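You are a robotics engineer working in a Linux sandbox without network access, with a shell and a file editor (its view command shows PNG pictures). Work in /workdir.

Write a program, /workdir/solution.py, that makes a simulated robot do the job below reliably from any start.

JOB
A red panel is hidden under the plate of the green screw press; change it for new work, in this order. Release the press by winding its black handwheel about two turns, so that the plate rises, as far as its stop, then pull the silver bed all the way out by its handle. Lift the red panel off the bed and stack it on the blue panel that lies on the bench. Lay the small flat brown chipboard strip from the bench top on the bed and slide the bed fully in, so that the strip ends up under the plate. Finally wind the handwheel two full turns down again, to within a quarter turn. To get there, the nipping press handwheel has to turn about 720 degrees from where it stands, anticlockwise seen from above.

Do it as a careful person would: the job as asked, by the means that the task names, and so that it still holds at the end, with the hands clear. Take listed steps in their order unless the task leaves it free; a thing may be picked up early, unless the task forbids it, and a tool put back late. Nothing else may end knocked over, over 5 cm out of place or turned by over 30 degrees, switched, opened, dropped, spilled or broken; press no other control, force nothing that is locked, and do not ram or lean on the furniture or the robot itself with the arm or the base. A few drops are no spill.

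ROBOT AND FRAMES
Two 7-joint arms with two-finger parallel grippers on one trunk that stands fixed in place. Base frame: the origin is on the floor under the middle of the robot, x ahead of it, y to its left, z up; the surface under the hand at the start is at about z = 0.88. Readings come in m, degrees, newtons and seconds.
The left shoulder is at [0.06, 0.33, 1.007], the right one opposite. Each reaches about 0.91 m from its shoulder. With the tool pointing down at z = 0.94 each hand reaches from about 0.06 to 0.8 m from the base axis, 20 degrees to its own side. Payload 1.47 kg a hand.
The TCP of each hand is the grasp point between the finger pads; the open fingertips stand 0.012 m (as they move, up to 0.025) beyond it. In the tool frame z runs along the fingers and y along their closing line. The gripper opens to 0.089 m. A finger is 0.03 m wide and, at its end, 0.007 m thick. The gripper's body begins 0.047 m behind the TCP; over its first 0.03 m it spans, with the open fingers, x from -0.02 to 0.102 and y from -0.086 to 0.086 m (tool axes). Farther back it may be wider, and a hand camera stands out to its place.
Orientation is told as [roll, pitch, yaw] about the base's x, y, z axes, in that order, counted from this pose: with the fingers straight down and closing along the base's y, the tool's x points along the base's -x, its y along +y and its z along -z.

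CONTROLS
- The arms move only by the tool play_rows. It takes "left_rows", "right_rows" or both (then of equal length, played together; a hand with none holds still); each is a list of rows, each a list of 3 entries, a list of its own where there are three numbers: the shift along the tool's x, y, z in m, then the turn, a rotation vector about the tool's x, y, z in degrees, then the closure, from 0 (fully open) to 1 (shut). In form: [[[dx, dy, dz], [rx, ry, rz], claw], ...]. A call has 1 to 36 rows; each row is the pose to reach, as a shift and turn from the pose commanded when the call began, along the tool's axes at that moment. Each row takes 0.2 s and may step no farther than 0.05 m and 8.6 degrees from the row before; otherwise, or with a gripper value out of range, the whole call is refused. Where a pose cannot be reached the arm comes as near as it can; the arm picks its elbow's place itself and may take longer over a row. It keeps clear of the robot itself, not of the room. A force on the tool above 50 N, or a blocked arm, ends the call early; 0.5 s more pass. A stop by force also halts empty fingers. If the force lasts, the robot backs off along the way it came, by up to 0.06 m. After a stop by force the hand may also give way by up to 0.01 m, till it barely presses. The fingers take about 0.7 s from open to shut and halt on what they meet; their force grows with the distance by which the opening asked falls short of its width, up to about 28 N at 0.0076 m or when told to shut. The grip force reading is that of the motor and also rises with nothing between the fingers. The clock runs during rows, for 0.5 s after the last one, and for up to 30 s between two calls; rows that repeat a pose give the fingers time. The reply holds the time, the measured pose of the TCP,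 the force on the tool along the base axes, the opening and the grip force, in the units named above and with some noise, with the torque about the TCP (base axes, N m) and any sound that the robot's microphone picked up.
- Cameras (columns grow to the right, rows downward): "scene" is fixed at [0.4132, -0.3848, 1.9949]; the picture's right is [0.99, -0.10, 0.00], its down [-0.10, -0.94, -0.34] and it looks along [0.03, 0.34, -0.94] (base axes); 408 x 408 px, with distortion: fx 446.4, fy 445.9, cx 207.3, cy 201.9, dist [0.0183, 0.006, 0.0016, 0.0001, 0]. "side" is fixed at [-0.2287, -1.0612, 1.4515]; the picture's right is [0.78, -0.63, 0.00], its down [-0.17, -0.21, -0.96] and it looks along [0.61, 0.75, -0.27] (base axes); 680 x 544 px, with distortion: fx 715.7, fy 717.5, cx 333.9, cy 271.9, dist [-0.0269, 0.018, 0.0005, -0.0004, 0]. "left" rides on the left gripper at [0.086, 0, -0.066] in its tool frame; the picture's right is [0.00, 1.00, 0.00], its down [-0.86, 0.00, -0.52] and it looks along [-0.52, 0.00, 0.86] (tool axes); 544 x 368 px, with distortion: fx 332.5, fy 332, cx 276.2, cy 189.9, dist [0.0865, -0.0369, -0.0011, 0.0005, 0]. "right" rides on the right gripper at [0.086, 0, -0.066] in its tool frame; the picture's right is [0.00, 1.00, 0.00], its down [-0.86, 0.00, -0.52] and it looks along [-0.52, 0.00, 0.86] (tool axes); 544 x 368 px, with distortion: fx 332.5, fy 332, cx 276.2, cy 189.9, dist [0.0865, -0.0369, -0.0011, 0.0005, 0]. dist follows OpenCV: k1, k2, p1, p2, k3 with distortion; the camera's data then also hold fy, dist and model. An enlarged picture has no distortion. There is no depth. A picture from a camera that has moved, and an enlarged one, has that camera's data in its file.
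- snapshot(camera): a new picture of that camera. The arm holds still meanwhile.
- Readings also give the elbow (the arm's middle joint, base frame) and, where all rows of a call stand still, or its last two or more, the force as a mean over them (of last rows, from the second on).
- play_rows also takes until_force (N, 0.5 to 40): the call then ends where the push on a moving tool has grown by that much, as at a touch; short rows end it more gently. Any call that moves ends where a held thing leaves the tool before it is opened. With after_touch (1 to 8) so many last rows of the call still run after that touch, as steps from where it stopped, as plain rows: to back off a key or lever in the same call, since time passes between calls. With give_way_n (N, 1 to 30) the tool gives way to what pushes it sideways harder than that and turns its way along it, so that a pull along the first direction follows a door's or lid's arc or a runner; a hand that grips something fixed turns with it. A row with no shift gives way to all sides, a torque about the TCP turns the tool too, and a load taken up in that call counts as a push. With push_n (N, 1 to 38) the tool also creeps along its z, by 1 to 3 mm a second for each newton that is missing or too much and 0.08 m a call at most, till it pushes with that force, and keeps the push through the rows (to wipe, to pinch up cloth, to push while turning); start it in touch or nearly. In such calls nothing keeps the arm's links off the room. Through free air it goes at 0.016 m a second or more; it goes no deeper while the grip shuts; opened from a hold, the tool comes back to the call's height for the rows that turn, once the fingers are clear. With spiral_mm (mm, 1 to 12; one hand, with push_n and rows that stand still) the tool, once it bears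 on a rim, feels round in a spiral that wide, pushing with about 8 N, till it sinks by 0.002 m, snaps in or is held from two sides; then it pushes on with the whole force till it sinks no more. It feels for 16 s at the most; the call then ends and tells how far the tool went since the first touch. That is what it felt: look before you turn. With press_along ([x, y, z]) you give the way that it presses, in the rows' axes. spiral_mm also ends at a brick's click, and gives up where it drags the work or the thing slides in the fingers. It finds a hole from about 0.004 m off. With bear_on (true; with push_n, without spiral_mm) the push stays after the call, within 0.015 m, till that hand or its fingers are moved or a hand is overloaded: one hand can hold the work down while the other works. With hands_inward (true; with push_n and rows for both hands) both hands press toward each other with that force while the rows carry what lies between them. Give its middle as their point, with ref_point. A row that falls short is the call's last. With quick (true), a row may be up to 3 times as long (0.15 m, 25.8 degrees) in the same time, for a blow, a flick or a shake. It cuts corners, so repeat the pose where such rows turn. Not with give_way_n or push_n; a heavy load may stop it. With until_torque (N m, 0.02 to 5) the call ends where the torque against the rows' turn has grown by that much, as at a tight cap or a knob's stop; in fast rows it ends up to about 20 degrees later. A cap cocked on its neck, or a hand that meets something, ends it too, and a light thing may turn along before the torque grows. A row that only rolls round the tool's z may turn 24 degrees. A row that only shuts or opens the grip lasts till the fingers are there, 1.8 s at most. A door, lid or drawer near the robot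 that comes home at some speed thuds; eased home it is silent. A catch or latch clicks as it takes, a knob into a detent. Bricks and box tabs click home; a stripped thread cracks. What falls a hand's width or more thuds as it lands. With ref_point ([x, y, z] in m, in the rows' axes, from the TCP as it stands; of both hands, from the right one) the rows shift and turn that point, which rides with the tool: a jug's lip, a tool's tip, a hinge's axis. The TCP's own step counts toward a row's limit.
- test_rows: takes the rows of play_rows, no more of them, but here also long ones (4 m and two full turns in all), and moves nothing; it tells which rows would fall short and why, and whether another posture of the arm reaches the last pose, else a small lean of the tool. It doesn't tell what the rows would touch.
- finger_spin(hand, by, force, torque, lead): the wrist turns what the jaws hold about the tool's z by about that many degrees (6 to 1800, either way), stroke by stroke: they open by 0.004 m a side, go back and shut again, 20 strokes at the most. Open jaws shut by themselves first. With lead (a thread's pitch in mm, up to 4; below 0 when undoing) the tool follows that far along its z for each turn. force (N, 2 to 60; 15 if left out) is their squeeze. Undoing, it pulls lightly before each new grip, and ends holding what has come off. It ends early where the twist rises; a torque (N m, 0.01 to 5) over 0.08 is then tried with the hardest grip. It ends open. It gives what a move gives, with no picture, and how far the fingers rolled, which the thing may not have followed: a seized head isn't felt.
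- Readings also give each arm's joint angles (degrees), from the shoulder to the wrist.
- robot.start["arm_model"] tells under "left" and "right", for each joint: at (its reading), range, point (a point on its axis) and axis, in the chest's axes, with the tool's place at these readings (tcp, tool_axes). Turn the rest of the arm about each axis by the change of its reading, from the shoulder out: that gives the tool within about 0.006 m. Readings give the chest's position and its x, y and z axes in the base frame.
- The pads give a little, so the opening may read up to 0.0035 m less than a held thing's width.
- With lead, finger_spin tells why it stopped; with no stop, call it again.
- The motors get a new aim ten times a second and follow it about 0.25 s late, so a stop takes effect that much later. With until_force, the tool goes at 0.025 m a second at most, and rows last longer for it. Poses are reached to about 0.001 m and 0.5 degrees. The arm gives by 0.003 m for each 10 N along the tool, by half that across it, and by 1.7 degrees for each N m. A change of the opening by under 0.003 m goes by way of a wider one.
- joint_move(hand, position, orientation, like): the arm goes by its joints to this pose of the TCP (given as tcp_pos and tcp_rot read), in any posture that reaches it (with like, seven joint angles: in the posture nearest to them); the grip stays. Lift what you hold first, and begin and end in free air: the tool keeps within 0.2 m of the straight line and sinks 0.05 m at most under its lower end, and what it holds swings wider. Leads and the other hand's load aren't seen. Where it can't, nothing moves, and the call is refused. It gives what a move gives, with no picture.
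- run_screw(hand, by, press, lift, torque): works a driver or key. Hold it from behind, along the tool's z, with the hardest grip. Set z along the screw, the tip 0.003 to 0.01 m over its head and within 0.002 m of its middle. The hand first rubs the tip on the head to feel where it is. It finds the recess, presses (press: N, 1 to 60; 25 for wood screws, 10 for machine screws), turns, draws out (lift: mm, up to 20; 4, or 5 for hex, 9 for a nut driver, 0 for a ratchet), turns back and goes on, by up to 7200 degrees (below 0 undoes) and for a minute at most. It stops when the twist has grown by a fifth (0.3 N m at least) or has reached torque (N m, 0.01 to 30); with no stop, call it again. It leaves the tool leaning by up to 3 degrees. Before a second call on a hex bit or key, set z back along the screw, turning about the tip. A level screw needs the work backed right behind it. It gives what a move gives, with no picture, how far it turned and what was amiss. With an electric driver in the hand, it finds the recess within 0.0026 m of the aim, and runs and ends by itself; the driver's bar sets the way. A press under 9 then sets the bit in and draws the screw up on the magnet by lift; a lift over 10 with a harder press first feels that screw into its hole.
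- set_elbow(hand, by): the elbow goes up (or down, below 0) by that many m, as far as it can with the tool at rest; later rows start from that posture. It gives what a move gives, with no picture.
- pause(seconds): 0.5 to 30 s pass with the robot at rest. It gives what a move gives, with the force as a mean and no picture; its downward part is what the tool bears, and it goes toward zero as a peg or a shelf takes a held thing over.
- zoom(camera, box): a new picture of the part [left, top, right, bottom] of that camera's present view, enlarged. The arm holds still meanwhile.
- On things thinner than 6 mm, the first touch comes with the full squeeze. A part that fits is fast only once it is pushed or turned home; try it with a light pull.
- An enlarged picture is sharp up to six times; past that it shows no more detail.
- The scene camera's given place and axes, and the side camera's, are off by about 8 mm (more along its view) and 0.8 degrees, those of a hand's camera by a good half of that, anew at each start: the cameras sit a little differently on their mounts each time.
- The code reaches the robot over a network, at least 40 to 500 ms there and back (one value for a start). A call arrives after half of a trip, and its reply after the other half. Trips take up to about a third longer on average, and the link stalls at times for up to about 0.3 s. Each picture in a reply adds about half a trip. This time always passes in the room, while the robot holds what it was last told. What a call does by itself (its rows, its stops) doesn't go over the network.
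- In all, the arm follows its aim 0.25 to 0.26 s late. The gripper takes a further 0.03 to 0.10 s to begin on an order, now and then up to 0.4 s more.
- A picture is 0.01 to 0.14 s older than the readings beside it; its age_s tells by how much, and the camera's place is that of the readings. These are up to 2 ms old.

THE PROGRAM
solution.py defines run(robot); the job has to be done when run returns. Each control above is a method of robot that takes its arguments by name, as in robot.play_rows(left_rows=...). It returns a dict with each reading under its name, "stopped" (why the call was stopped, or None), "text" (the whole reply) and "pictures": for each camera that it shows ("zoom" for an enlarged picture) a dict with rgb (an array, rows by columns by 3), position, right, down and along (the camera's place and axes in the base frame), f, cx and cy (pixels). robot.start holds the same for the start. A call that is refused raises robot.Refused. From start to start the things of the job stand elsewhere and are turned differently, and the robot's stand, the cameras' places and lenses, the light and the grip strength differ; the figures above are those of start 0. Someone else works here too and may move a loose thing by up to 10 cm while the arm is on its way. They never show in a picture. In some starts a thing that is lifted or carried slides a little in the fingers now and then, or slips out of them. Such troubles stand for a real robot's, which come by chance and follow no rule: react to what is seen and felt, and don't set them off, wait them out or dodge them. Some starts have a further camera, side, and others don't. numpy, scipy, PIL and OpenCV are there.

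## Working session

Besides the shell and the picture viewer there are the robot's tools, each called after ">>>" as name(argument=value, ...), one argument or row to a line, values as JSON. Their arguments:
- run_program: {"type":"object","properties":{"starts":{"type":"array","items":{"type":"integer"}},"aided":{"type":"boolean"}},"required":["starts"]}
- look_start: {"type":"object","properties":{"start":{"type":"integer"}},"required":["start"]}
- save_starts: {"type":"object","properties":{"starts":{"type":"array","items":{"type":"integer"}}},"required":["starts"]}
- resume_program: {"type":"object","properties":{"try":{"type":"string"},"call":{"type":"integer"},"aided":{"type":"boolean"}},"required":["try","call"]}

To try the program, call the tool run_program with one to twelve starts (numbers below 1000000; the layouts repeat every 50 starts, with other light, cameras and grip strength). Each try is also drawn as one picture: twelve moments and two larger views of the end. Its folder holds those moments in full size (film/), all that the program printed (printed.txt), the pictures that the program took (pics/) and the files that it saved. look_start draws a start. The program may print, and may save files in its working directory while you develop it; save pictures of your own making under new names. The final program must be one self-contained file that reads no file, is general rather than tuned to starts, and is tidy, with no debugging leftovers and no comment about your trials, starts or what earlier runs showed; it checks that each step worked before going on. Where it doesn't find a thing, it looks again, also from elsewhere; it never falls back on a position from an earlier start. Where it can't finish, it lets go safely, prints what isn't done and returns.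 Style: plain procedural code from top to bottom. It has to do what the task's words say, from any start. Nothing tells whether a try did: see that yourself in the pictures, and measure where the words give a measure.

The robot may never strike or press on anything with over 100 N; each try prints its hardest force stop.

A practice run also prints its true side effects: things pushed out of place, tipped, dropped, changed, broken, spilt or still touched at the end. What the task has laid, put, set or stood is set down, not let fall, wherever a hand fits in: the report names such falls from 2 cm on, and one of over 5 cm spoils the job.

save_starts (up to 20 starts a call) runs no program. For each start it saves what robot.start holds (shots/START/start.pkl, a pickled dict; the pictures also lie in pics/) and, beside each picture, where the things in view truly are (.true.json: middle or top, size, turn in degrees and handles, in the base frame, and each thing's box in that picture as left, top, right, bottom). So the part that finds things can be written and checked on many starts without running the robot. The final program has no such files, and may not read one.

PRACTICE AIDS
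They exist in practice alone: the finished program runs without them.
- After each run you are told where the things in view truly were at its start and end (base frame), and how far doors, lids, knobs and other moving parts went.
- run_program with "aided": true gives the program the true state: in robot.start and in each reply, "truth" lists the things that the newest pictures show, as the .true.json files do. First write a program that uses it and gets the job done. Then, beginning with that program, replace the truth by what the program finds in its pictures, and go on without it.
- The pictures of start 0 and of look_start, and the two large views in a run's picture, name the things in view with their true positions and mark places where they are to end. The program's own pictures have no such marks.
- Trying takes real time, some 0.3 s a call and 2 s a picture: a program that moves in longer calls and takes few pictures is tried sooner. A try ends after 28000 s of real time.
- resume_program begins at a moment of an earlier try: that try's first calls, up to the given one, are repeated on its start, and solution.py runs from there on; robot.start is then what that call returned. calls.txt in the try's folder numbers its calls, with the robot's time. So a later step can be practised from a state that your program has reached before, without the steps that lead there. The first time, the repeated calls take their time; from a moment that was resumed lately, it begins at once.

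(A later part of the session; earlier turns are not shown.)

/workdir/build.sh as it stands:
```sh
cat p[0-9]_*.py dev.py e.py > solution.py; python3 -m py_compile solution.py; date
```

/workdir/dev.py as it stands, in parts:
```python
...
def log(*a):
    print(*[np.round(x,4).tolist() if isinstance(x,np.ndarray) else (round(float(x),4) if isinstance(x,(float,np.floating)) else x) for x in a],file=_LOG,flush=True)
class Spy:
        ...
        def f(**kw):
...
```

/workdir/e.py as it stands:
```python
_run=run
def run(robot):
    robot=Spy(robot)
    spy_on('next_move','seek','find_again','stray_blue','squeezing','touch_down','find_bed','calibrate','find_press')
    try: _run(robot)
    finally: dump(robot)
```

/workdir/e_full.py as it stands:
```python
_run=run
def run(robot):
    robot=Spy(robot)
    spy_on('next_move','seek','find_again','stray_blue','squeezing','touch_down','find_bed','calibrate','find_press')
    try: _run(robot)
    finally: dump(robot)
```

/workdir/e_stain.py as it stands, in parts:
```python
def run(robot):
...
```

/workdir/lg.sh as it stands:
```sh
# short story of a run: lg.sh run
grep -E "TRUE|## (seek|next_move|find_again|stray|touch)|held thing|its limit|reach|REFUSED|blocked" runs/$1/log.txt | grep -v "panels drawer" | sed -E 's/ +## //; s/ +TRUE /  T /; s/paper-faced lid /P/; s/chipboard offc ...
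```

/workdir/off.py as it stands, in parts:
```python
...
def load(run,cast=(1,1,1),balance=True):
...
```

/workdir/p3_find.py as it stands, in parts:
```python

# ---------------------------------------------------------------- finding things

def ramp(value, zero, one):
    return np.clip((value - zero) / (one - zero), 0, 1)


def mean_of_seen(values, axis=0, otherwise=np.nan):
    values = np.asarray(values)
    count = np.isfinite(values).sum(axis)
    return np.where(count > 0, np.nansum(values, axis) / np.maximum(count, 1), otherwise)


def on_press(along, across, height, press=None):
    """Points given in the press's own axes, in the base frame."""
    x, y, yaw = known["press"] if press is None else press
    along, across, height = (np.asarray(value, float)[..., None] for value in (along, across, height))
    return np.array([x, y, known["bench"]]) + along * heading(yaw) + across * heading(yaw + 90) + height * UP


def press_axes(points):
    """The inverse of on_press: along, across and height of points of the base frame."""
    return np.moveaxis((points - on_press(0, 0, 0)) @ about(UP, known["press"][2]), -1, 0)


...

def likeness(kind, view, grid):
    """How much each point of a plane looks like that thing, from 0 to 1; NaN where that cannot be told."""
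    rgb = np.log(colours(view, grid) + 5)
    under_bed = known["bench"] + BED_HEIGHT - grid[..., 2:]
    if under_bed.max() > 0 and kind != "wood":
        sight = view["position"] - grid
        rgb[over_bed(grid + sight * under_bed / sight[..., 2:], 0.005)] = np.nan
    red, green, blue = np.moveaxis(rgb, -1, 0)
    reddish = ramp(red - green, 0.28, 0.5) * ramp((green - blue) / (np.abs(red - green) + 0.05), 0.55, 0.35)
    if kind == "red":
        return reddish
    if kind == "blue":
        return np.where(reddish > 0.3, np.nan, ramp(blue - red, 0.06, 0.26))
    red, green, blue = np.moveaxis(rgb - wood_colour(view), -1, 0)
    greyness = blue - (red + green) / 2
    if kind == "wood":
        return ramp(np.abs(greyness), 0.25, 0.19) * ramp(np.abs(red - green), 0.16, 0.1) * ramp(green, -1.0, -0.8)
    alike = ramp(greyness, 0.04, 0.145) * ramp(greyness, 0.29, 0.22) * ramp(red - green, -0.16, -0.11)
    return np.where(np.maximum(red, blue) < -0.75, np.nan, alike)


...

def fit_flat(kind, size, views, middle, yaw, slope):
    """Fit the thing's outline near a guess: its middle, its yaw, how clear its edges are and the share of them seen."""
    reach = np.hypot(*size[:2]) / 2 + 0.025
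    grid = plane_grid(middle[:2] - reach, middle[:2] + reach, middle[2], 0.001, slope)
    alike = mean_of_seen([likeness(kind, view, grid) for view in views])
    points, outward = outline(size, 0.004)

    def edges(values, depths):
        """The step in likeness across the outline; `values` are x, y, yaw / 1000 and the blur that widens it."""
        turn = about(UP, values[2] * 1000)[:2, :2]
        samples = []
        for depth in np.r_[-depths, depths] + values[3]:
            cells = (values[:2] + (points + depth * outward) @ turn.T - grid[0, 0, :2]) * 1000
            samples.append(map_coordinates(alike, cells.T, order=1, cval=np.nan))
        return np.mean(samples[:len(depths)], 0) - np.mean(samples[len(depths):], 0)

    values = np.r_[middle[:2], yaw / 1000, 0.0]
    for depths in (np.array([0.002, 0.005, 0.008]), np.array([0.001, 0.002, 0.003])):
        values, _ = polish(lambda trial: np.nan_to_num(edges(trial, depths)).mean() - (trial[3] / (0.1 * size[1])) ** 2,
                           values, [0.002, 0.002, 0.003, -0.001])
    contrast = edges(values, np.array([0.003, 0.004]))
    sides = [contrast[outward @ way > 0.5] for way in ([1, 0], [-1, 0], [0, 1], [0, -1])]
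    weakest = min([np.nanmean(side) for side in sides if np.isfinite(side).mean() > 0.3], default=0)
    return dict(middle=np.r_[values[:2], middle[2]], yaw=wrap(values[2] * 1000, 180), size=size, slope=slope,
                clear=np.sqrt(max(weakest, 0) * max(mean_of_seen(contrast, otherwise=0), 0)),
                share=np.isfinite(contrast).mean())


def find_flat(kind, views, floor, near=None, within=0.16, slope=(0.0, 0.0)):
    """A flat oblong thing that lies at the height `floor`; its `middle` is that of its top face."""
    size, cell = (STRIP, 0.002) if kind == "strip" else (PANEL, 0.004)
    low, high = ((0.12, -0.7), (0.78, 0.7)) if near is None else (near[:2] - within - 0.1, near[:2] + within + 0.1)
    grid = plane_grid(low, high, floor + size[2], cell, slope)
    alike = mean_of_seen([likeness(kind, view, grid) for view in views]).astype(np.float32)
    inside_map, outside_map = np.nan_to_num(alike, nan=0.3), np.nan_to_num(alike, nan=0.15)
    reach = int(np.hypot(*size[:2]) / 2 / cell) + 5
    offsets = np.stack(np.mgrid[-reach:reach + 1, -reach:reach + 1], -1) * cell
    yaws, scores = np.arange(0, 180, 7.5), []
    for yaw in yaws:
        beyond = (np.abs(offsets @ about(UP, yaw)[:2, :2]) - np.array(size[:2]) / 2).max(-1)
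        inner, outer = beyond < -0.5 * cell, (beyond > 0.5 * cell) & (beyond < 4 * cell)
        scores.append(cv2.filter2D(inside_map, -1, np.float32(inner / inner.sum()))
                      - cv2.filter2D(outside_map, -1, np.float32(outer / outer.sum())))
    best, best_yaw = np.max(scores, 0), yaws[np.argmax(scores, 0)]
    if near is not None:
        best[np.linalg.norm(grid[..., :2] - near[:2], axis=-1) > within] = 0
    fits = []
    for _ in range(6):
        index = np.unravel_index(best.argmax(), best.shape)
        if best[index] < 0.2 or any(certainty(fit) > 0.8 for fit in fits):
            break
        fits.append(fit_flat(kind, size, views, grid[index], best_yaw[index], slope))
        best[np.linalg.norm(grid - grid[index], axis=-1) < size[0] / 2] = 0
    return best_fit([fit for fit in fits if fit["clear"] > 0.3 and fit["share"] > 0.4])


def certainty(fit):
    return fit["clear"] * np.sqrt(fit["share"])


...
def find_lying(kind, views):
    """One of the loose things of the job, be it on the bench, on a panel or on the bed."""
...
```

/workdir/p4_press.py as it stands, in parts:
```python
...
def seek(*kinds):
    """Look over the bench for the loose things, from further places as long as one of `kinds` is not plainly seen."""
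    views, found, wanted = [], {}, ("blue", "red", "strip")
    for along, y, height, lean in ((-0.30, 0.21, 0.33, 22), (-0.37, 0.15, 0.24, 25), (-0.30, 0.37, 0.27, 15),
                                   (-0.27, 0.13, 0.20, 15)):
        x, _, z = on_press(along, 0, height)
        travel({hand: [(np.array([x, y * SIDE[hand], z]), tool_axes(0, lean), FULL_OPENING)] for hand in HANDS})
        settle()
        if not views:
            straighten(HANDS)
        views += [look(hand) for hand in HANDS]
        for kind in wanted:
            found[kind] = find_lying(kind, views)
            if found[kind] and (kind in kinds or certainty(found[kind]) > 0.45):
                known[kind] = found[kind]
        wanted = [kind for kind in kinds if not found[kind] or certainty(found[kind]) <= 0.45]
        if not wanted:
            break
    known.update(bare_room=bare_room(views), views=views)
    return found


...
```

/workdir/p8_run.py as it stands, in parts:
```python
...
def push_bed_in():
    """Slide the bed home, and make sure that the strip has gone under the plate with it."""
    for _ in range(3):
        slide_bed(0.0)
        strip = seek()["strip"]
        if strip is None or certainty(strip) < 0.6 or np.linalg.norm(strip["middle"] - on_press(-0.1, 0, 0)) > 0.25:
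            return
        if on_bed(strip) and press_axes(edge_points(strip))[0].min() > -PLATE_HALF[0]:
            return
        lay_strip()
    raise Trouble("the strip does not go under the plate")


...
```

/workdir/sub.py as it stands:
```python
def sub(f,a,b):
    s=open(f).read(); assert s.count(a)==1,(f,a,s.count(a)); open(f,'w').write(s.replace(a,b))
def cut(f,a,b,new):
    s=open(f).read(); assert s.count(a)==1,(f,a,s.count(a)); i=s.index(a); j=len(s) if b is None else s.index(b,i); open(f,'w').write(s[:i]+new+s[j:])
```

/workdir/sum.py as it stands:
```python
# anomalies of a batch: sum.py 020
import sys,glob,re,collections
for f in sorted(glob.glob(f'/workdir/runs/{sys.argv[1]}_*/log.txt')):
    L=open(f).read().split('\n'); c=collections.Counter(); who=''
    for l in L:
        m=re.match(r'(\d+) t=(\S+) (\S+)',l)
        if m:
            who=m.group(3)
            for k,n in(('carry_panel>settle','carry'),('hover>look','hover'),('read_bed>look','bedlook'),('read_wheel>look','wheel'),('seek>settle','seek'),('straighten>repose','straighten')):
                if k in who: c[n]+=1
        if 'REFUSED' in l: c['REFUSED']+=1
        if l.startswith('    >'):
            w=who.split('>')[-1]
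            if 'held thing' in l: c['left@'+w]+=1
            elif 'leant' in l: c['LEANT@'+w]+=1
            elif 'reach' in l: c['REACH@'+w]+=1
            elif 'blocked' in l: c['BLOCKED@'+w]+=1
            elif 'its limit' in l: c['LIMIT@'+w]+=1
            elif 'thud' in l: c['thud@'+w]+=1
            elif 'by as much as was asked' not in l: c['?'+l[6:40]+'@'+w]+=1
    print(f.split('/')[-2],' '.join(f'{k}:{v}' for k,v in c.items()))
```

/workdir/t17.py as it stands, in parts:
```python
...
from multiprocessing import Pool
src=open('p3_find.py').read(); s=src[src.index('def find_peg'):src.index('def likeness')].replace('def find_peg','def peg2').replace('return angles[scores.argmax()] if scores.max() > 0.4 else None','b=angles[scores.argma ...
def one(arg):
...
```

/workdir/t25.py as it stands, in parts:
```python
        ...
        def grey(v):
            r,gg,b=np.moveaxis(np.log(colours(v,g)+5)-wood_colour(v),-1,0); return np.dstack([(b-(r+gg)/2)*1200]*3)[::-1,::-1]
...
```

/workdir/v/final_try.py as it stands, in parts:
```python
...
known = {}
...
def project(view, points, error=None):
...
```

```bash
cd /workdir && python3 - <<'EOF'
from sub import *
sub('p3_find.py','''def likeness(kind, view, grid):
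    """How much each point of a plane looks like that thing, from 0 to 1; NaN where that cannot be told."""
''','''def likeness(kind, view, grid, strict=False):
    """How much each point of a plane looks like that thing, from 0 to 1; NaN where that cannot be told.

    Chipboard is greyer than the bench's wood; `strict` tells it also from wood that is worn grey.
    """
''')
sub('p3_find.py','''    alike = ramp(greyness, 0.04, 0.145) * ramp(greyness, 0.29, 0.22) * ramp(red - green, -0.16, -0.11)
''','''    grey_enough = ramp(greyness, 0.12, 0.18) if strict else ramp(greyness, 0.04, 0.145)
    alike = grey_enough * ramp(greyness, 0.29, 0.22) * ramp(red - green, -0.16, -0.11)
''')
sub('p3_find.py','def fit_flat(kind, size, views, middle, yaw, slope):','def fit_flat(kind, size, views, middle, yaw, slope, strict=False):')
sub('p3_find.py','''    alike = mean_of_seen([likeness(kind, view, grid) for view in views])
    points''','''    alike = mean_of_seen([likeness(kind, view, grid, strict) for view in views])
    points''')
sub('p3_find.py','''        fits.append(fit_flat(kind, size, views, grid[index], best_yaw[index], slope))
''','''        fits.append(fit_flat(kind, size, views, grid[index], best_yaw[index], slope))
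        if kind == "strip" and certainty(fits[-1]) < 0.8:
            fits.append(fit_flat(kind, size, views, fits[-1]["middle"], fits[-1]["yaw"], slope, strict=True))
''')
EOF
sed -i 's/^    save(.stain.png.*$//' t24.py; time python3 t24.py
```

```text
t74 [-0.404  0.247]   48 c0.99 s1.0   1/  0 | c1.00 s1.0   1/  0 | c1.00 s1.0   1/  0 || c0.99 s0.9   0/  1
t74 [-0.356  0.322]  -90 c0.90 s1.0   1/  0 | c0.82 s1.0   1/  0 | c0.87 s1.0   1/  0 || c0.81 s1.0   1/  0
t74 [-0.357  0.324]   45 c0.83 s1.0   1/  1 | c0.79 s1.0   1/  0 | c0.80 s1.0   1/  0 || c0.59 s0.9   1/ -0
t74 [-0.358  0.322]    0 c0.77 s1.0   1/  0 | c0.72 s1.0   1/  1 | c0.76 s1.0   1/  0 || c0.74 s0.9   1/ -1
t74 [-0.343  0.324]  -90 c0.78 s1.0   1/  1 | c0.74 s1.0   1/  0 | c0.74 s1.0   1/  0 || c0.78 s1.0   1/  0
t74 [-0.37   0.332]   80 c0.78 s1.0   1/ -0 | c0.74 s1.0   1/ -0 | c0.75 s1.0   1/ -0 || c0.70 s1.0   1/ -0
t74 [-0.356  0.347]   89 c0.89 s1.0   0/  0 | c0.80 s1.0   0/ -0 | c0.81 s1.0   0/ -0 || c0.77 s1.0   0/  0
t74 [-0.334  0.307]  -30 c0.72 s1.0   1/ -0 | c0.75 s0.9   1/ -0 | c0.72 s1.0   1/ -0 || c0.80 s1.0   1/ -1
t74 [-0.358  0.296]    0 c0.68 s1.0   2/ -0 | c0.70 s1.0   1/ -0 | c0.76 s1.0   1/ -0 || c0.73 s0.9   1/ -0
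t74 [-0.328  0.321]  -90 c0.85 s1.0   1/  0 | c0.79 s1.0   1/  0 | c0.79 s1.0   1/  0 || c0.83 s1.0   1/  0
t74 [-0.357  0.203]   30 c1.00 s1.0   1/ -0 | c1.00 s1.0   1/ -0 | c1.00 s1.0   1/ -0 || 
t54 [-0.429  0.172]  -83 c0.89 s1.0   1/ -0 | c0.94 s1.0   1/ -0 | c0.95 s1.0   1/ -0 || c0.99 s0.9   1/ -1
t54 [-0.356  0.323]  -90 c0.74 s1.0   1/  0 | c0.76 s1.0   1/  0 | c0.76 s1.0   1/  0 || c0.75 s1.0   1/ -0
t54 [-0.356  0.323]   45 c0.69 s0.8   1/  0 | c0.66 s1.0   1/  0 | c0.65 s1.0   1/  0 || c0.58 s0.9   0/  0
t54 [-0.357  0.322]    0 c0.70 s0.7   2/ -0 | c0.68 s1.0   2/  0 | c0.69 s1.0   1/  1 || c0.66 s1.0   1/ -0
t54 [-0.344  0.321]  -90 c0.61 s1.0   1/  0 | c0.58 s1.0   1/  0 | c0.59 s1.0   1/  1 || c0.71 s1.0   1/  0
t54 [-0.37   0.331]   80 c0.67 s0.6   1/  0 | c0.54 s0.9   1/  0 | c0.63 s1.0   0/ -0 || c0.61 s1.0   0/ -0
t54 [-0.357  0.346]  -90 c0.80 s0.8   2/ -0 | c0.83 s0.8   2/ -2 | c0.84 s0.8   1/ -1 || c0.71 s1.0   1/  0
t54 [-0.329  0.307]  -30 c0.58 s1.0   2/ -0 | c0.86 s0.8   2/ -0 | c0.58 s1.0   2/ -0 || c0.62 s1.0   1/ -0
t54 [-0.357  0.296]    0 c0.68 s0.9   2/ -0 | c0.70 s1.0   2/ -0 | c0.71 s1.0   2/  1 || c0.70 s0.9   1/ -0
t54 [-0.327  0.321]  -90 c0.66 s1.0   1/  0 | c0.62 s1.0   2/  0 | c0.61 s1.0   2/  0 || c0.74 s1.0   1/  0
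t54 [-0.358  0.201]   30 c0.99 s1.0   1/ -0 | c0.98 s1.0   1/ -0 | c0.99 s1.0   1/ -0 || 
103 [-0.461  0.201]    4 c1.00 s0.8   1/ -1 | c1.00 s0.8   1/ -1 | c0.99 s0.8   2/ -1 || c1.00 s0.8   1/ -1
103 [-0.358  0.319]  -90 c0.96 s1.0   1/  0 | c0.87 s1.0   1/  0 | c0.91 s1.0   1/  0 || c0.89 s1.0   0/  0
103 [-0.354  0.324]   45 c0.82 s1.0   1/  1 | c0.81 s1.0   1/  1 | c0.82 s1.0   1/  1 || c0.69 s1.0   1/ -0
103 [-0.357  0.323]    0 c0.85 s1.0   1/  0 | c0.77 s1.0   1/ -0 | c0.78 s1.0   1/ -0 || c0.83 s1.0   2/ -0
103 [-0.35   0.326]  -30 c0.91 s1.0   1/ -0 | c0.82 s1.0   2/ -0 | c0.84 s1.0   1/ -0 || c0.86 s1.0   1/ -0
103 [-0.37   0.333]   82 c0.80 s0.9   3/  0 | c0.78 s1.0   3/ -0 | c0.78 s1.0   3/ -0 || c0.79 s1.0   1/ -0
103 [-0.357  0.347]  -90 c0.89 s0.9   2/  0 | c0.86 s1.0   2/  0 | c0.86 s1.0   2/ -0 || c0.82 s1.0   1/  0
103 [-0.332  0.307]  -31 c0.73 s1.0   1/  0 | c0.71 s1.0   1/  0 | c0.74 s1.0   1/  0 || c0.69 s1.0   1/  1
103 [-0.356  0.298]   -4 c0.86 s1.0   2/ -0 | c0.84 s1.0   2/ -0 | c0.86 s1.0   1/ -0 || c0.78 s1.0   1/ -0
103 [-0.326  0.322]  -90 c0.92 s1.0   1/  1 | c0.88 s1.0   1/  0 | c0.90 s1.0   1/  0 || c0.87 s1.0   1/  0
103 [-0.357  0.198]   30 c0.99 s1.0   1/  0 | c0.99 s1.0   1/  0 | c0.99 s1.0   1/  0 || 
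real	2m48.269s
user	4m27.821s
sys	0m4.336s
```

```bash
cd /workdir && cat > t26.py <<'EOF'
# false strips: all fits in seek views
from off import *
import off
from multiprocessing import Pool
G=vars(off); _best=best_fit; ALL=[]
def spy(fits): ALL.extend(f for f in fits if f); return _best(fits)
G['best_fit']=spy
def one(run):
    d,V=load(run); b=known['balance']; known.update(d['known']); known['balance']=b
    sets=[]
    for i,v in enumerate(V[:-1]):
        if 'seek' in v['who'] and v['camera']=='left':
            if v['position'][2]>1.25 and abs(v['position'][1]-.21)<.03: sets.append([])
            if sets: sets[-1]+=V[i:i+2]
    use=[sets[-1]]+[max(sets,key=len)]
    out=[]
    for vs in use:
        T=[t for v in vs for t in v['truth']]
        b=[t['now'] for t in T if t['name']=='nipping press bed']; known['pulled']=b[0] if b else 0
        S=[np.array(t['centre']) for t in T if 'offcut' in t['name']]
        for v in vs:
            for c in S[:1]:
                if c[2]<.9 or known['pulled']>.1:
                    u=project(v,c+np.array([[.04,.04,0],[.04,-.04,0],[-.04,-.04,0],[-.04,.04,0]])); cv2.fillConvexPoly(v['seen'],cv2.convexHull(np.clip(u,-2000,2000).astype(np.int32)),0)
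        ALL.clear(); find_lying('strip',vs)
        F={tuple(np.round(press_axes(f['middle']),2)):f for f in sorted(ALL,key=certainty)}
        out.append(f"n{len(vs)} p{known['pulled']:.2f} "+' '.join(f"{f['clear']:.2f}/{certainty(f):.2f}@{k[0]:.2f},{k[1]:.2f},{k[2]:.2f}" for k,f in F.items() if f['clear']>.33))
    return run[-8:]+' '+' | '.join(out)
runs=sorted(os.path.basename(os.path.dirname(f)) for f in glob.glob('/workdir/runs/02[145]_*/log.pkl'))
with Pool(2) as P:
    for s in P.imap(one,runs):
        if '@' in s: print(s,flush=True)
EOF
time python3 t26.py
```

```text
_start60 n2 p-0.00 0.50/0.43@-0.13,0.57,0.00 | n2 p0.00 0.34/0.28@-0.13,0.57,0.00
_start57 n2 p-0.00  | n2 p0.00 0.35/0.31@-0.35,0.33,0.00
_start71 n2 p0.00  | n2 p0.00 0.33/0.21@-0.14,-0.06,0.00
start101 n2 p0.00  | n2 p0.00 0.34/0.34@-0.36,0.32,0.00
start103 n2 p-0.00 0.33/0.33@-0.36,0.32,0.00 | n2 p0.00 0.34/0.22@-0.10,0.29,0.00 0.35/0.34@-0.36,0.32,0.00
start109 n2 p-0.00  | n4 p0.15 0.42/0.32@-0.35,0.33,0.00 0.40/0.32@-0.36,0.34,0.00
start110 n2 p-0.00 0.56/0.48@-0.14,0.57,0.00 | n2 p0.00 0.56/0.44@-0.14,0.57,0.00
real	4m13.510s
user	8m4.511s
sys	0m6.445s
```

```bash
cd /workdir && python3 - <<'EOF'
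from sub import *
sub('p3_find.py','''# ---------------------------------------------------------------- finding things

''','''# ---------------------------------------------------------------- finding things

SEEN_FAINTLY, SEEN_PLAINLY, SEEN_BEYOND_DOUBT = 0.4, 0.55, 0.8


''')
sub('p3_find.py','any(certainty(fit) > 0.8 for fit in fits)','any(certainty(fit) > SEEN_BEYOND_DOUBT for fit in fits)')
sub('p3_find.py','certainty(fits[-1]) < 0.8:','certainty(fits[-1]) < SEEN_BEYOND_DOUBT:')
sub('p3_find.py','if fit["clear"] > 0.3 and fit["share"] > 0.4]','if certainty(fit) > SEEN_FAINTLY and fit["share"] > 0.4]')
sub('p4_press.py','certainty(found[kind]) > 0.45)','certainty(found[kind]) > SEEN_PLAINLY)')
sub('p4_press.py','certainty(found[kind]) <= 0.45]','certainty(found[kind]) <= SEEN_PLAINLY]')
sub('p8_run.py','''        if strip is None or certainty(strip) < 0.6 or np.linalg.norm(strip["middle"] - on_press(-0.1, 0, 0)) > 0.25:
            return
''','''        if strip is None or certainty(strip) < SEEN_PLAINLY:
            return
        if np.linalg.norm(strip["middle"] - on_press(-0.1, 0, 0)) > 0.25:
            return
''')
EOF
sed -n '/^def push_bed_in/,/^def close_press/p' p8_run.py
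```

```text
def push_bed_in():
    """Slide the bed home, and make sure that the strip has gone under the plate with it."""
    for _ in range(3):
        slide_bed(0.0)
        strip = seek()["strip"]
        if strip is None or certainty(strip) < SEEN_PLAINLY:
            return
        if np.linalg.norm(strip["middle"] - on_press(-0.1, 0, 0)) > 0.25:
            return
        if on_bed(strip) and press_axes(edge_points(strip))[0].min() > -PLATE_HALF[0]:
            return
        lay_strip()
    raise Trouble("the strip does not go under the plate")


def close_press():
```

```bash
cd /workdir && cp e_full.py e.py && sh build.sh
```

```text
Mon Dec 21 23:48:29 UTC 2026
```

>>> run_program(
  starts=[112,113,118,160,102,116,119,122],
  aided=true,
)

```text
start 112: the program ran to its end; ended at 489 s after 231 calls; force stops 0; side effects: none; picture: runs/027_start112/film.png
truly, at the start (base frame, m): nipping press handwheel middle [0.733, -0.03, 1.146], turned to 719.6 degrees (shut 0.0, open 1080.0); nipping press bed middle [0.707, -0.03, 0.917], slid to 0.0 (shut 0.0, open 0.15); paper-faced lid panel middle [0.318, -0.435, 0.885], turned 1.0 degrees; chipboard offcut middle [0.433, 0.28, 0.882], turned -68.0 degrees
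truly, at the end (base frame, m): nipping press handwheel middle [0.733, -0.03, 1.146], turned to 722.2 degrees (shut 0.0, open 1080.0); nipping press bed middle [0.707, -0.03, 0.917], slid to 0.0 (shut 0.0, open 0.15); paper-faced lid panel middle [0.32, -0.438, 0.895], turned 1.0 degrees; paper-faced lid panel middle [0.318, -0.435, 0.885], turned 1.0 degrees; chipboard offcut middle [0.744, -0.031, 0.925], turned 0.0 degrees; foil press switch middle [0.683, 0.335, 1.108], turned to -8.0 degrees (shut -8.0, open 8.0); foil press dial middle [0.678, 0.412, 1.108], turned to -60.0 degrees (shut -60.0, open 60.0); foil press lever middle [0.78, 0.283, 1.26], turned to -0.0 degrees (shut 0.0, open 60.0); paper-faced lid panel middle [0.571, 0.19, 0.885], turned 0.0 degrees; hot foil head middle [0.745, 0.374, 1.008], slid to -0.0 (shut 0.0, open 0.04); sanding block middle [0.62, -0.47, 0.895], turned 0.0 degrees; foil press bed middle [0.707, 0.38, 0.917], slid to 0.0 (shut 0.0, open 0.15); paste brush middle [0.68, -0.385, 0.888], turned 0.0 degrees
truly, parts that move: nipping press handwheel turns from 0 (shut) to 1080 (open) degrees: 719.6 at the start, -0 to 722.2 on the way, 722.2 at the end; nipping press bed slides from 0 (shut) to 150 (open) mm: 0 at the start, 0 to 150 on the way, 0 at the end; foil press switch turns from -8 (shut) to 8 (open) degrees: -8 at the start, -8 to -8 on the way, -8 at the end; foil press dial turns from -60 (shut) to 60 (open) degrees: -60 at the start, -60 to -60 on the way, -60 at the end; foil press lever turns from 0 (shut) to 60 (open) degrees: -0 at the start, -0 to -0 on the way, -0 at the end; hot foil head slides from 0 (shut) to 40 (open) mm: -0 at the start, -0 to -0 on the way, -0 at the end; foil press bed slides from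 0 (shut) to 150 (open) mm: 0 at the start, 0 to 0 on the way, 0 at the end; nipping press platen slides from 0 (shut) to 27 (open) mm: 18 at the start, 0 to 18.1 on the way, 18.1 at the end
The job is done.

start 113: the program ran to its end; ended at 606 s after 259 calls; force stops 0; side effects: none; picture: runs/027_start113/film.png
truly, at the start (base frame, m): nipping press handwheel middle [0.783, 0.02, 1.146], turned to 719.6 degrees (shut 0.0, open 1080.0); nipping press bed middle [0.757, 0.02, 0.917], slid to 0.0 (shut 0.0, open 0.15); paper-faced lid panel middle [0.795, 0.02, 0.927], turned -90.0 degrees; paper-faced lid panel middle [0.509, 0.046, 0.885], turned 75.0 degrees; chipboard offcut middle [0.404, 0.377, 0.882], turned -136.0 degrees
truly, at the end (base frame, m): nipping press handwheel middle [0.783, 0.02, 1.146], turned to 721.1 degrees (shut 0.0, open 1080.0); nipping press bed middle [0.757, 0.02, 0.917], slid to -0.0 (shut 0.0, open 0.15); paper-faced lid panel middle [0.509, 0.047, 0.895], turned -105.0 degrees; paper-faced lid panel middle [0.509, 0.046, 0.885], turned 75.0 degrees; chipboard offcut middle [0.797, 0.021, 0.925], turned -180.0 degrees; foil press switch middle [0.733, 0.385, 1.108], turned to -8.0 degrees (shut -8.0, open 8.0); foil press dial middle [0.728, 0.462, 1.108], turned to -60.0 degrees (shut -60.0, open 60.0); foil press lever middle [0.83, 0.333, 1.26], turned to -0.0 degrees (shut 0.0, open 60.0); sanding block middle [0.67, -0.42, 0.895], turned 0.0 degrees; hot foil head middle [0.795, 0.424, 1.008], slid to -0.0 (shut 0.0, open 0.04)
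truly, parts that move: nipping press handwheel turns from 0 (shut) to 1080 (open) degrees: 719.6 at the start, -0 to 721.1 on the way, 721.1 at the end; nipping press bed slides from 0 (shut) to 150 (open) mm: 0 at the start, 0 to 150 on the way, -0 at the end; foil press switch turns from -8 (shut) to 8 (open) degrees: -8 at the start, -8 to -8 on the way, -8 at the end; foil press dial turns from -60 (shut) to 60 (open) degrees: -60 at the start, -60 to -60 on the way, -60 at the end; foil press lever turns from 0 (shut) to 60 (open) degrees: -0 at the start, -0 to -0 on the way, -0 at the end; hot foil head slides from 0 (shut) to 40 (open) mm: -0 at the start, -0 to -0 on the way, -0 at the end; panels drawer slides from 0 (shut) to 340 (open) mm: 0 at the start, 0 to 0 on the way, 0 at the end; nipping press platen slides from 0 (shut) to 27 (open) mm: 18 at the start, 0 to 18 on the way, 18 at the end
The job is done.

start 118: the program ran to its end; ended at 555 s after 235 calls; force stops 0; side effects: none; picture: runs/027_start118/film.png
truly, at the start (base frame, m): nipping press handwheel middle [0.783, 0.07, 1.146], turned to 719.6 degrees (shut 0.0, open 1080.0); nipping press bed middle [0.757, 0.07, 0.917], slid to 0.0 (shut 0.0, open 0.15); paper-faced lid panel middle [0.795, 0.07, 0.927], turned -90.0 degrees; paper-faced lid panel middle [0.488, 0.047, 0.885], turned 176.0 degrees; chipboard offcut middle [0.426, 0.408, 0.882], turned 10.0 degrees; nipping press bed plate top [0.795, 0.07, 0.922], turned -90.0 degrees
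truly, at the end (base frame, m): nipping press handwheel middle [0.783, 0.069, 1.146], turned to 713.9 degrees (shut 0.0, open 1080.0); nipping press bed middle [0.757, 0.07, 0.917], slid to 0.0 (shut 0.0, open 0.15); paper-faced lid panel middle [0.488, 0.047, 0.895], turned -3.0 degrees; paper-faced lid panel middle [0.488, 0.047, 0.885], turned 176.0 degrees; chipboard offcut middle [0.797, 0.07, 0.925], turned 0.0 degrees; foil press switch middle [0.733, 0.435, 1.108], turned to -8.0 degrees (shut -8.0, open 8.0); foil press dial middle [0.728, 0.512, 1.108], turned to -60.0 degrees (shut -60.0, open 60.0); sanding block middle [0.67, -0.37, 0.895], turned 0.0 degrees; foil press lever middle [0.83, 0.383, 1.26], turned to -0.0 degrees (shut 0.0, open 60.0); empty tape core middle [0.645, -0.48, 0.889], turned -90.0 degrees
truly, parts that move: nipping press handwheel turns from 0 (shut) to 1080 (open) degrees: 719.6 at the start, -0 to 719.6 on the way, 713.9 at the end; nipping press bed slides from 0 (shut) to 150 (open) mm: 0 at the start, 0 to 150 on the way, 0 at the end; foil press switch turns from -8 (shut) to 8 (open) degrees: -8 at the start, -8 to -8 on the way, -8 at the end; foil press dial turns from -60 (shut) to 60 (open) degrees: -60 at the start, -60 to -60 on the way, -60 at the end; foil press lever turns from 0 (shut) to 60 (open) degrees: -0 at the start, -0 to -0 on the way, -0 at the end; panels drawer slides from 0 (shut) to 340 (open) mm: 0 at the start, 0 to 0 on the way, 0 at the end; nipping press platen slides from 0 (shut) to 27 (open) mm: 18 at the start, 0 to 18 on the way, 17.8 at the end; tape drawer slides from 0 (shut) to 340 (open) mm: 0 at the start, 0 to 0 on the way, 0 at the end
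The job is done.

start 160: the program ran to its end; ended at 466 s after 213 calls; force stops 0; side effects: none; picture: runs/027_start160/film.png
truly, at the start (base frame, m): nipping press handwheel middle [0.783, -0.13, 1.146], turned to 719.6 degrees (shut 0.0, open 1080.0); nipping press bed middle [0.757, -0.13, 0.917], slid to 0.0 (shut 0.0, open 0.15); paper-faced lid panel middle [0.795, -0.13, 0.927], turned -90.0 degrees; paper-faced lid panel middle [0.53, -0.326, 0.885], turned -144.0 degrees; chipboard offcut middle [0.349, 0.221, 0.882], turned -123.0 degrees
truly, at the end (base frame, m): nipping press handwheel middle [0.783, -0.13, 1.146], turned to 719.8 degrees (shut 0.0, open 1080.0); nipping press bed middle [0.757, -0.13, 0.917], slid to 0.0 (shut 0.0, open 0.15); paper-faced lid panel middle [0.531, -0.327, 0.895], turned 36.0 degrees; paper-faced lid panel middle [0.53, -0.326, 0.885], turned -144.0 degrees; chipboard offcut middle [0.797, -0.129, 0.925], turned 180.0 degrees; foil press dial middle [0.728, 0.312, 1.108], turned to -60.0 degrees (shut -60.0, open 60.0); foil press switch middle [0.733, 0.235, 1.108], turned to -8.0 degrees (shut -8.0, open 8.0); foil press lever middle [0.83, 0.183, 1.26], turned to -0.0 degrees (shut 0.0, open 60.0); hot foil head middle [0.795, 0.274, 1.008], slid to -0.0 (shut 0.0, open 0.04); jelly glue cube middle [0.66, 0.465, 0.896], turned -90.0 degrees; paper-faced lid panel middle [0.638, 0.09, 0.885], turned 0.0 degrees
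truly, parts that move: nipping press handwheel turns from 0 (shut) to 1080 (open) degrees: 719.6 at the start, -0 to 719.8 on the way, 719.8 at the end; nipping press bed slides from 0 (shut) to 150 (open) mm: 0 at the start, 0 to 150 on the way, 0 at the end; foil press dial turns from -60 (shut) to 60 (open) degrees: -60 at the start, -60 to -60 on the way, -60 at the end; foil press switch turns from -8 (shut) to 8 (open) degrees: -8 at the start, -8 to -8 on the way, -8 at the end; foil press lever turns from 0 (shut) to 60 (open) degrees: -0 at the start, -0 to -0 on the way, -0 at the end; hot foil head slides from 0 (shut) to 40 (open) mm: -0 at the start, -0 to -0 on the way, -0 at the end; nipping press platen slides from 0 (shut) to 27 (open) mm: 18 at the start, 0 to 18 on the way, 18 at the end; foil press bed slides from 0 (shut) to 150 (open) mm: 0 at the start, 0 to 0 on the way, 0 at the end
The job is done.

start 102: the program ran to its end; ended at 542 s after 243 calls; force stops 0; side effects: none; picture: runs/027_start102/film.png
truly, at the start (base frame, m): nipping press handwheel middle [0.783, 0.02, 1.146], turned to 719.6 degrees (shut 0.0, open 1080.0); nipping press bed middle [0.757, 0.02, 0.917], slid to 0.0 (shut 0.0, open 0.15); paper-faced lid panel middle [0.795, 0.02, 0.927], turned -90.0 degrees; paper-faced lid panel middle [0.505, -0.296, 0.885], turned 177.0 degrees; chipboard offcut middle [0.457, 0.036, 0.882], turned 54.0 degrees
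truly, at the end (base frame, m): nipping press handwheel middle [0.783, 0.02, 1.146], turned to 721.2 degrees (shut 0.0, open 1080.0); nipping press bed middle [0.757, 0.02, 0.917], slid to -0.0 (shut 0.0, open 0.15); paper-faced lid panel middle [0.506, -0.296, 0.895], turned 177.0 degrees; paper-faced lid panel middle [0.505, -0.296, 0.885], turned 177.0 degrees; chipboard offcut middle [0.797, 0.023, 0.925], turned 0.0 degrees; foil press switch middle [0.733, 0.385, 1.108], turned to -8.0 degrees (shut -8.0, open 8.0); foil press dial middle [0.728, 0.462, 1.108], turned to -60.0 degrees (shut -60.0, open 60.0); paper-faced lid panel middle [0.65, 0.24, 0.885], turned 0.0 degrees; foil press lever middle [0.83, 0.333, 1.26], turned to -0.0 degrees (shut 0.0, open 60.0); sanding block middle [0.67, -0.42, 0.895], turned 0.0 degrees; hot foil head middle [0.795, 0.424, 1.008], slid to -0.0 (shut 0.0, open 0.04)
truly, parts that move: nipping press handwheel turns from 0 (shut) to 1080 (open) degrees: 719.6 at the start, -0 to 721.2 on the way, 721.2 at the end; nipping press bed slides from 0 (shut) to 150 (open) mm: 0 at the start, 0 to 150 on the way, -0 at the end; foil press switch turns from -8 (shut) to 8 (open) degrees: -8 at the start, -8 to -8 on the way, -8 at the end; foil press dial turns from -60 (shut) to 60 (open) degrees: -60 at the start, -60 to -60 on the way, -60 at the end; foil press lever turns from 0 (shut) to 60 (open) degrees: -0 at the start, -0 to -0 on the way, -0 at the end; hot foil head slides from 0 (shut) to 40 (open) mm: -0 at the start, -0 to -0 on the way, -0 at the end; panels drawer slides from 0 (shut) to 340 (open) mm: 0 at the start, 0 to 0 on the way, 0 at the end; nipping press platen slides from 0 (shut) to 27 (open) mm: 18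 at the start, 0 to 18 on the way, 18 at the end
The job is done.

start 116: the program ran to its end; ended at 676 s after 316 calls; force stops 0; side effects: none; picture: runs/027_start116/film.png
truly, at the start (base frame, m): nipping press handwheel middle [0.733, 0.02, 1.146], turned to 719.6 degrees (shut 0.0, open 1080.0); nipping press bed middle [0.707, 0.02, 0.917], slid to 0.0 (shut 0.0, open 0.15); paper-faced lid panel middle [0.745, 0.02, 0.927], turned -90.0 degrees; paper-faced lid panel middle [0.494, 0.041, 0.885], turned -103.0 degrees; chipboard offcut middle [0.42, 0.219, 0.882], turned 70.0 degrees
truly, at the end (base frame, m): nipping press handwheel middle [0.733, 0.02, 1.146], turned to 720.0 degrees (shut 0.0, open 1080.0); nipping press bed middle [0.707, 0.02, 0.917], slid to -0.0 (shut 0.0, open 0.15); paper-faced lid panel middle [0.494, 0.04, 0.895], turned -103.0 degrees; paper-faced lid panel middle [0.494, 0.041, 0.885], turned -103.0 degrees; chipboard offcut middle [0.745, 0.018, 0.925], turned 0.0 degrees; foil press switch middle [0.683, 0.385, 1.108], turned to -8.0 degrees (shut -8.0, open 8.0); foil press lever middle [0.78, 0.333, 1.26], turned to -0.0 degrees (shut 0.0, open 60.0); paper-faced lid panel middle [0.62, 0.24, 0.885], turned 0.0 degrees; sanding block middle [0.62, -0.42, 0.895], turned 0.0 degrees; hot foil head middle [0.745, 0.424, 1.008], slid to -0.0 (shut 0.0, open 0.04); paste brush middle [0.68, -0.335, 0.888], turned 0.0 degrees; empty tape core middle [0.595, -0.53, 0.889], turned -90.0 degrees; foil press bed middle [0.707, 0.43, 0.917], slid to 0.0 (shut 0.0, open 0.15)
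truly, parts that move: nipping press handwheel turns from 0 (shut) to 1080 (open) degrees: 719.6 at the start, -0 to 720 on the way, 720 at the end; nipping press bed slides from 0 (shut) to 150 (open) mm: 0 at the start, 0 to 150 on the way, -0 at the end; foil press switch turns from -8 (shut) to 8 (open) degrees: -8 at the start, -8 to -8 on the way, -8 at the end; foil press lever turns from 0 (shut) to 60 (open) degrees: -0 at the start, -0 to -0 on the way, -0 at the end; hot foil head slides from 0 (shut) to 40 (open) mm: -0 at the start, -0 to -0 on the way, -0 at the end; foil press bed slides from 0 (shut) to 150 (open) mm: 0 at the start, 0 to 0 on the way, 0 at the end; nipping press platen slides from 0 (shut) to 27 (open) mm: 18 at the start, 0 to 18 on the way, 18 at the end
Setback while trying to lay the strip on the bed: the strip is not to be seen
The job is done.

start 119: the program ran to its end; ended at 469 s after 214 calls; force stops 0; side effects: none; picture: runs/027_start119/film.png
truly, at the start (base frame, m): nipping press handwheel middle [0.733, -0.03, 1.146], turned to 719.6 degrees (shut 0.0, open 1080.0); nipping press bed middle [0.707, -0.03, 0.917], slid to 0.0 (shut 0.0, open 0.15); paper-faced lid panel middle [0.745, -0.03, 0.927], turned -90.0 degrees; paper-faced lid panel middle [0.335, -0.088, 0.885], turned -163.0 degrees; chipboard offcut middle [0.569, 0.207, 0.882], turned 18.0 degrees
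truly, at the end (base frame, m): nipping press handwheel middle [0.733, -0.031, 1.146], turned to 717.8 degrees (shut 0.0, open 1080.0); nipping press bed middle [0.707, -0.03, 0.917], slid to -0.0 (shut 0.0, open 0.15); paper-faced lid panel middle [0.335, -0.089, 0.895], turned -163.0 degrees; paper-faced lid panel middle [0.335, -0.088, 0.885], turned -163.0 degrees; chipboard offcut middle [0.745, -0.031, 0.925], turned 0.0 degrees; foil press switch middle [0.683, 0.335, 1.108], turned to -8.0 degrees (shut -8.0, open 8.0); foil press dial middle [0.678, 0.412, 1.108], turned to -60.0 degrees (shut -60.0, open 60.0); foil press lever middle [0.78, 0.283, 1.26], turned to -0.0 degrees (shut 0.0, open 60.0); hot foil head middle [0.745, 0.374, 1.008], slid to -0.0 (shut 0.0, open 0.04); sanding block middle [0.62, -0.47, 0.895], turned 0.0 degrees; foil press bed middle [0.707, 0.38, 0.917], slid to 0.0 (shut 0.0, open 0.15); paste brush middle [0.68, -0.385, 0.888], turned 0.0 degrees
truly, parts that move: nipping press handwheel turns from 0 (shut) to 1080 (open) degrees: 719.6 at the start, -0 to 719.6 on the way, 717.8 at the end; nipping press bed slides from 0 (shut) to 150 (open) mm: 0 at the start, 0 to 150 on the way, -0 at the end; foil press switch turns from -8 (shut) to 8 (open) degrees: -8 at the start, -8 to -8 on the way, -8 at the end; foil press dial turns from -60 (shut) to 60 (open) degrees: -60 at the start, -60 to -60 on the way, -60 at the end; foil press lever turns from 0 (shut) to 60 (open) degrees: -0 at the start, -0 to -0 on the way, -0 at the end; hot foil head slides from 0 (shut) to 40 (open) mm: -0 at the start, -0 to -0 on the way, -0 at the end; foil press bed slides from 0 (shut) to 150 (open) mm: 0 at the start, 0 to 0 on the way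, 0 at the end; nipping press platen slides from 0 (shut) to 27 (open) mm: 18 at the start, 0 to 18 on the way, 17.9 at the end
The job is done.

start 122: the program ran to its end; ended at 468 s after 237 calls; force stops 0; side effects: none; picture: runs/027_start122/film.png
truly, at the start (base frame, m): nipping press handwheel middle [0.733, -0.03, 1.146], turned to 719.6 degrees (shut 0.0, open 1080.0); nipping press bed middle [0.707, -0.03, 0.917], slid to 0.0 (shut 0.0, open 0.15); paper-faced lid panel middle [0.495, -0.194, 0.885], turned 154.0 degrees; chipboard offcut middle [0.36, 0.053, 0.882], turned -180.0 degrees
truly, at the end (base frame, m): nipping press handwheel middle [0.733, -0.031, 1.146], turned to 717.7 degrees (shut 0.0, open 1080.0); nipping press bed middle [0.707, -0.03, 0.917], slid to -0.0 (shut 0.0, open 0.15); paper-faced lid panel middle [0.496, -0.196, 0.895], turned 154.0 degrees; paper-faced lid panel middle [0.495, -0.194, 0.885], turned 154.0 degrees; chipboard offcut middle [0.745, -0.031, 0.925], turned 180.0 degrees; foil press switch middle [0.683, 0.335, 1.108], turned to -8.0 degrees (shut -8.0, open 8.0); foil press dial middle [0.678, 0.412, 1.108], turned to -60.0 degrees (shut -60.0, open 60.0); foil press lever middle [0.78, 0.283, 1.26], turned to -0.0 degrees (shut 0.0, open 60.0); paper-faced lid panel middle [0.572, 0.19, 0.885], turned 0.0 degrees; hot foil head middle [0.745, 0.374, 1.008], slid to -0.0 (shut 0.0, open 0.04); sanding block middle [0.62, -0.47, 0.895], turned 0.0 degrees; foil press bed middle [0.707, 0.38, 0.917], slid to 0.0 (shut 0.0, open 0.15); paste brush middle [0.68, -0.385, 0.888], turned 0.0 degrees
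truly, parts that move: nipping press handwheel turns from 0 (shut) to 1080 (open) degrees: 719.6 at the start, -0 to 719.6 on the way, 717.7 at the end; nipping press bed slides from 0 (shut) to 150 (open) mm: 0 at the start, 0 to 150 on the way, -0 at the end; foil press switch turns from -8 (shut) to 8 (open) degrees: -8 at the start, -8 to -8 on the way, -8 at the end; foil press dial turns from -60 (shut) to 60 (open) degrees: -60 at the start, -60 to -60 on the way, -60 at the end; foil press lever turns from 0 (shut) to 60 (open) degrees: -0 at the start, -0 to -0 on the way, -0 at the end; hot foil head slides from 0 (shut) to 40 (open) mm: -0 at the start, -0 to -0 on the way, -0 at the end; foil press bed slides from 0 (shut) to 150 (open) mm: 0 at the start, 0 to 0 on the way, 0 at the end; nipping press platen slides from 0 (shut) to 27 (open) mm: 18 at the start, 0 to 18 on the way, 17.9 at the end
The job is done.
```

```bash
cd /workdir; python3 sum.py 027; sh lg.sh 027_start116 | sed -E 's/ slope=\([^)]*\)//g' | grep -v stray | tail -22 | cut -c1-170; grep -n "lay_strip>carry_strip" runs/027_start116/log.txt | head -12 | cut -c1-200; grep -B1 "held thing" runs/027_start116/log.txt | grep carry | cut -c1-200
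```

```text
027_start102 straighten:1 wheel:29 left@wind:7 seek:10 hover:2 bedlook:4 carry:2
027_start112 straighten:4 wheel:27 left@wind:6 seek:12 bedlook:4 carry:2 hover:1
027_start113 straighten:4 wheel:26 seek:17 bedlook:8 carry:2 hover:1 thud@slide_bed:1
027_start116 straighten:4 wheel:27 left@wind:3 seek:21 bedlook:14 carry:2 hover:1
027_start118 straighten:2 wheel:26 seek:11 bedlook:8 carry:2 hover:1 left@wind:1
027_start119 straighten:3 wheel:25 seek:10 hover:2 bedlook:4 carry:2
027_start122 straighten:3 wheel:26 left@wind:4 seek:10 bedlook:8 carry:2 hover:1
027_start160 straighten:2 wheel:26 left@wind:4 seek:9 bedlook:4 carry:2 hover:1 thud@slide_bed:1
  T P [0.382, -0.156, 0.885] -70.0 0
seek 5.9s -> {blue=None red={[0.382,-0.155,0.889] -70 c1.000 s1.000} strip={[0.420,0.219,0.883] -19 c0.980 s1.000}}
next_move 0.4s -> 0.019
seek 3.7s -> {blue={[0.494,0.041,0.889] 76 c0.805 s1.000} red={[0.382,-0.155,0.889] -69 c1.000 s1.000} strip={[0.420,0.219,0.883] 
next_move 0.3s -> {hold={span=0.160 left=20 right=20} goal={[0.494,0.041,0.899] 76 c0.805 s1.000}}
find_again 0.1s -> {[0.381,-0.155,0.889] -69 c0.999 s0.925}
find_again 0.2s -> {[0.381,-0.155,0.889] -69 c0.999 s0.925}
find_again 0.2s -> {[0.381,-0.155,0.889] -69 c0.999 s0.925}
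  T P [0.494, 0.04, 0.895] -103.0 0
seek 7.2s -> {blue=None red={[0.494,0.040,0.899] 77 c0.872 s1.000} strip={[0.420,0.219,0.883] -19 c0.969 s1.000}}
seek 9.7s -> {blue=None red=None strip={[0.420,0.219,0.883] -19 c0.968 s1.000}}
find_again 0.2s -> {[0.420,0.219,0.883] -19 c0.992 s0.938}
touch_down 0.0s -> -0.000
touch_down 0.0s -> 0.004
  T S [0.595, 0.018, 0.925] 0.0 0
seek 31.1s -> {blue=None red=None strip=None}
seek 27.7s -> {blue=None red={[0.494,0.040,0.899] 76 c0.848 s1.000} strip=None}
seek 24.8s -> {blue=None red=None strip={[0.596,0.019,0.925] -89 c0.485 s1.000}}
seek 11.0s -> {blue=None red={[0.494,0.040,0.899] 77 c0.993 s1.000} strip=None}
    > stopped in row 5 (right hand): the held thing left the tool; the commanded pose is now the measured one
    > stopped in row 6 (right hand): the held thing left the tool; the commanded pose is now the measured one
seek 8.5s -> {blue=None red={[0.494,0.040,0.899] 77 c0.991 s1.000} strip=None}
233:161 t=322.8 lay_strip>carry_strip>hover>settle pause {'seconds': 0.5}
234:162 t=None lay_strip>carry_strip>hover>look snapshot {'camera': 'left'}
236:163 t=324.8 lay_strip>carry_strip   | l n=5 p=[0.4205,0.2195,0.9303] F=[0.2,0.6,-0.1] w=0.0436 g=0.0 q=[6,-15,10,139,3,56,-5]
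241:166 t=329.5 lay_strip>carry_strip   | l n=1 p=[0.4198,0.2198,0.9047] F=[-0.8,-0.2,0.5] w=0.0439 g=0.1 q=[6,-13,10,141,3,51,-5]
242:167 t=330.7 lay_strip>carry_strip>set_opening   | l n=1 p=[0.4199,0.2198,0.9051] F=[-0.15,-0.11,0.38] w=0.03 g=24.5 q=[6,-13,10,141,2,51,-5]
243:168 t=332.2 lay_strip>carry_strip   | l n=4 p=[0.4199,0.2196,0.9301] F=[0.1,-0.1,-1.4] w=0.03 g=24.8 q=[6,-15,10,139,3,56,-5]
244:169 t=340.0 lay_strip>carry_strip   | l n=36 p=[0.593,0.0193,0.9582] F=[1.0,-0.4,-1.0] w=0.03 g=25.4 q=[21,25,12,87,-10,62,-53]
```

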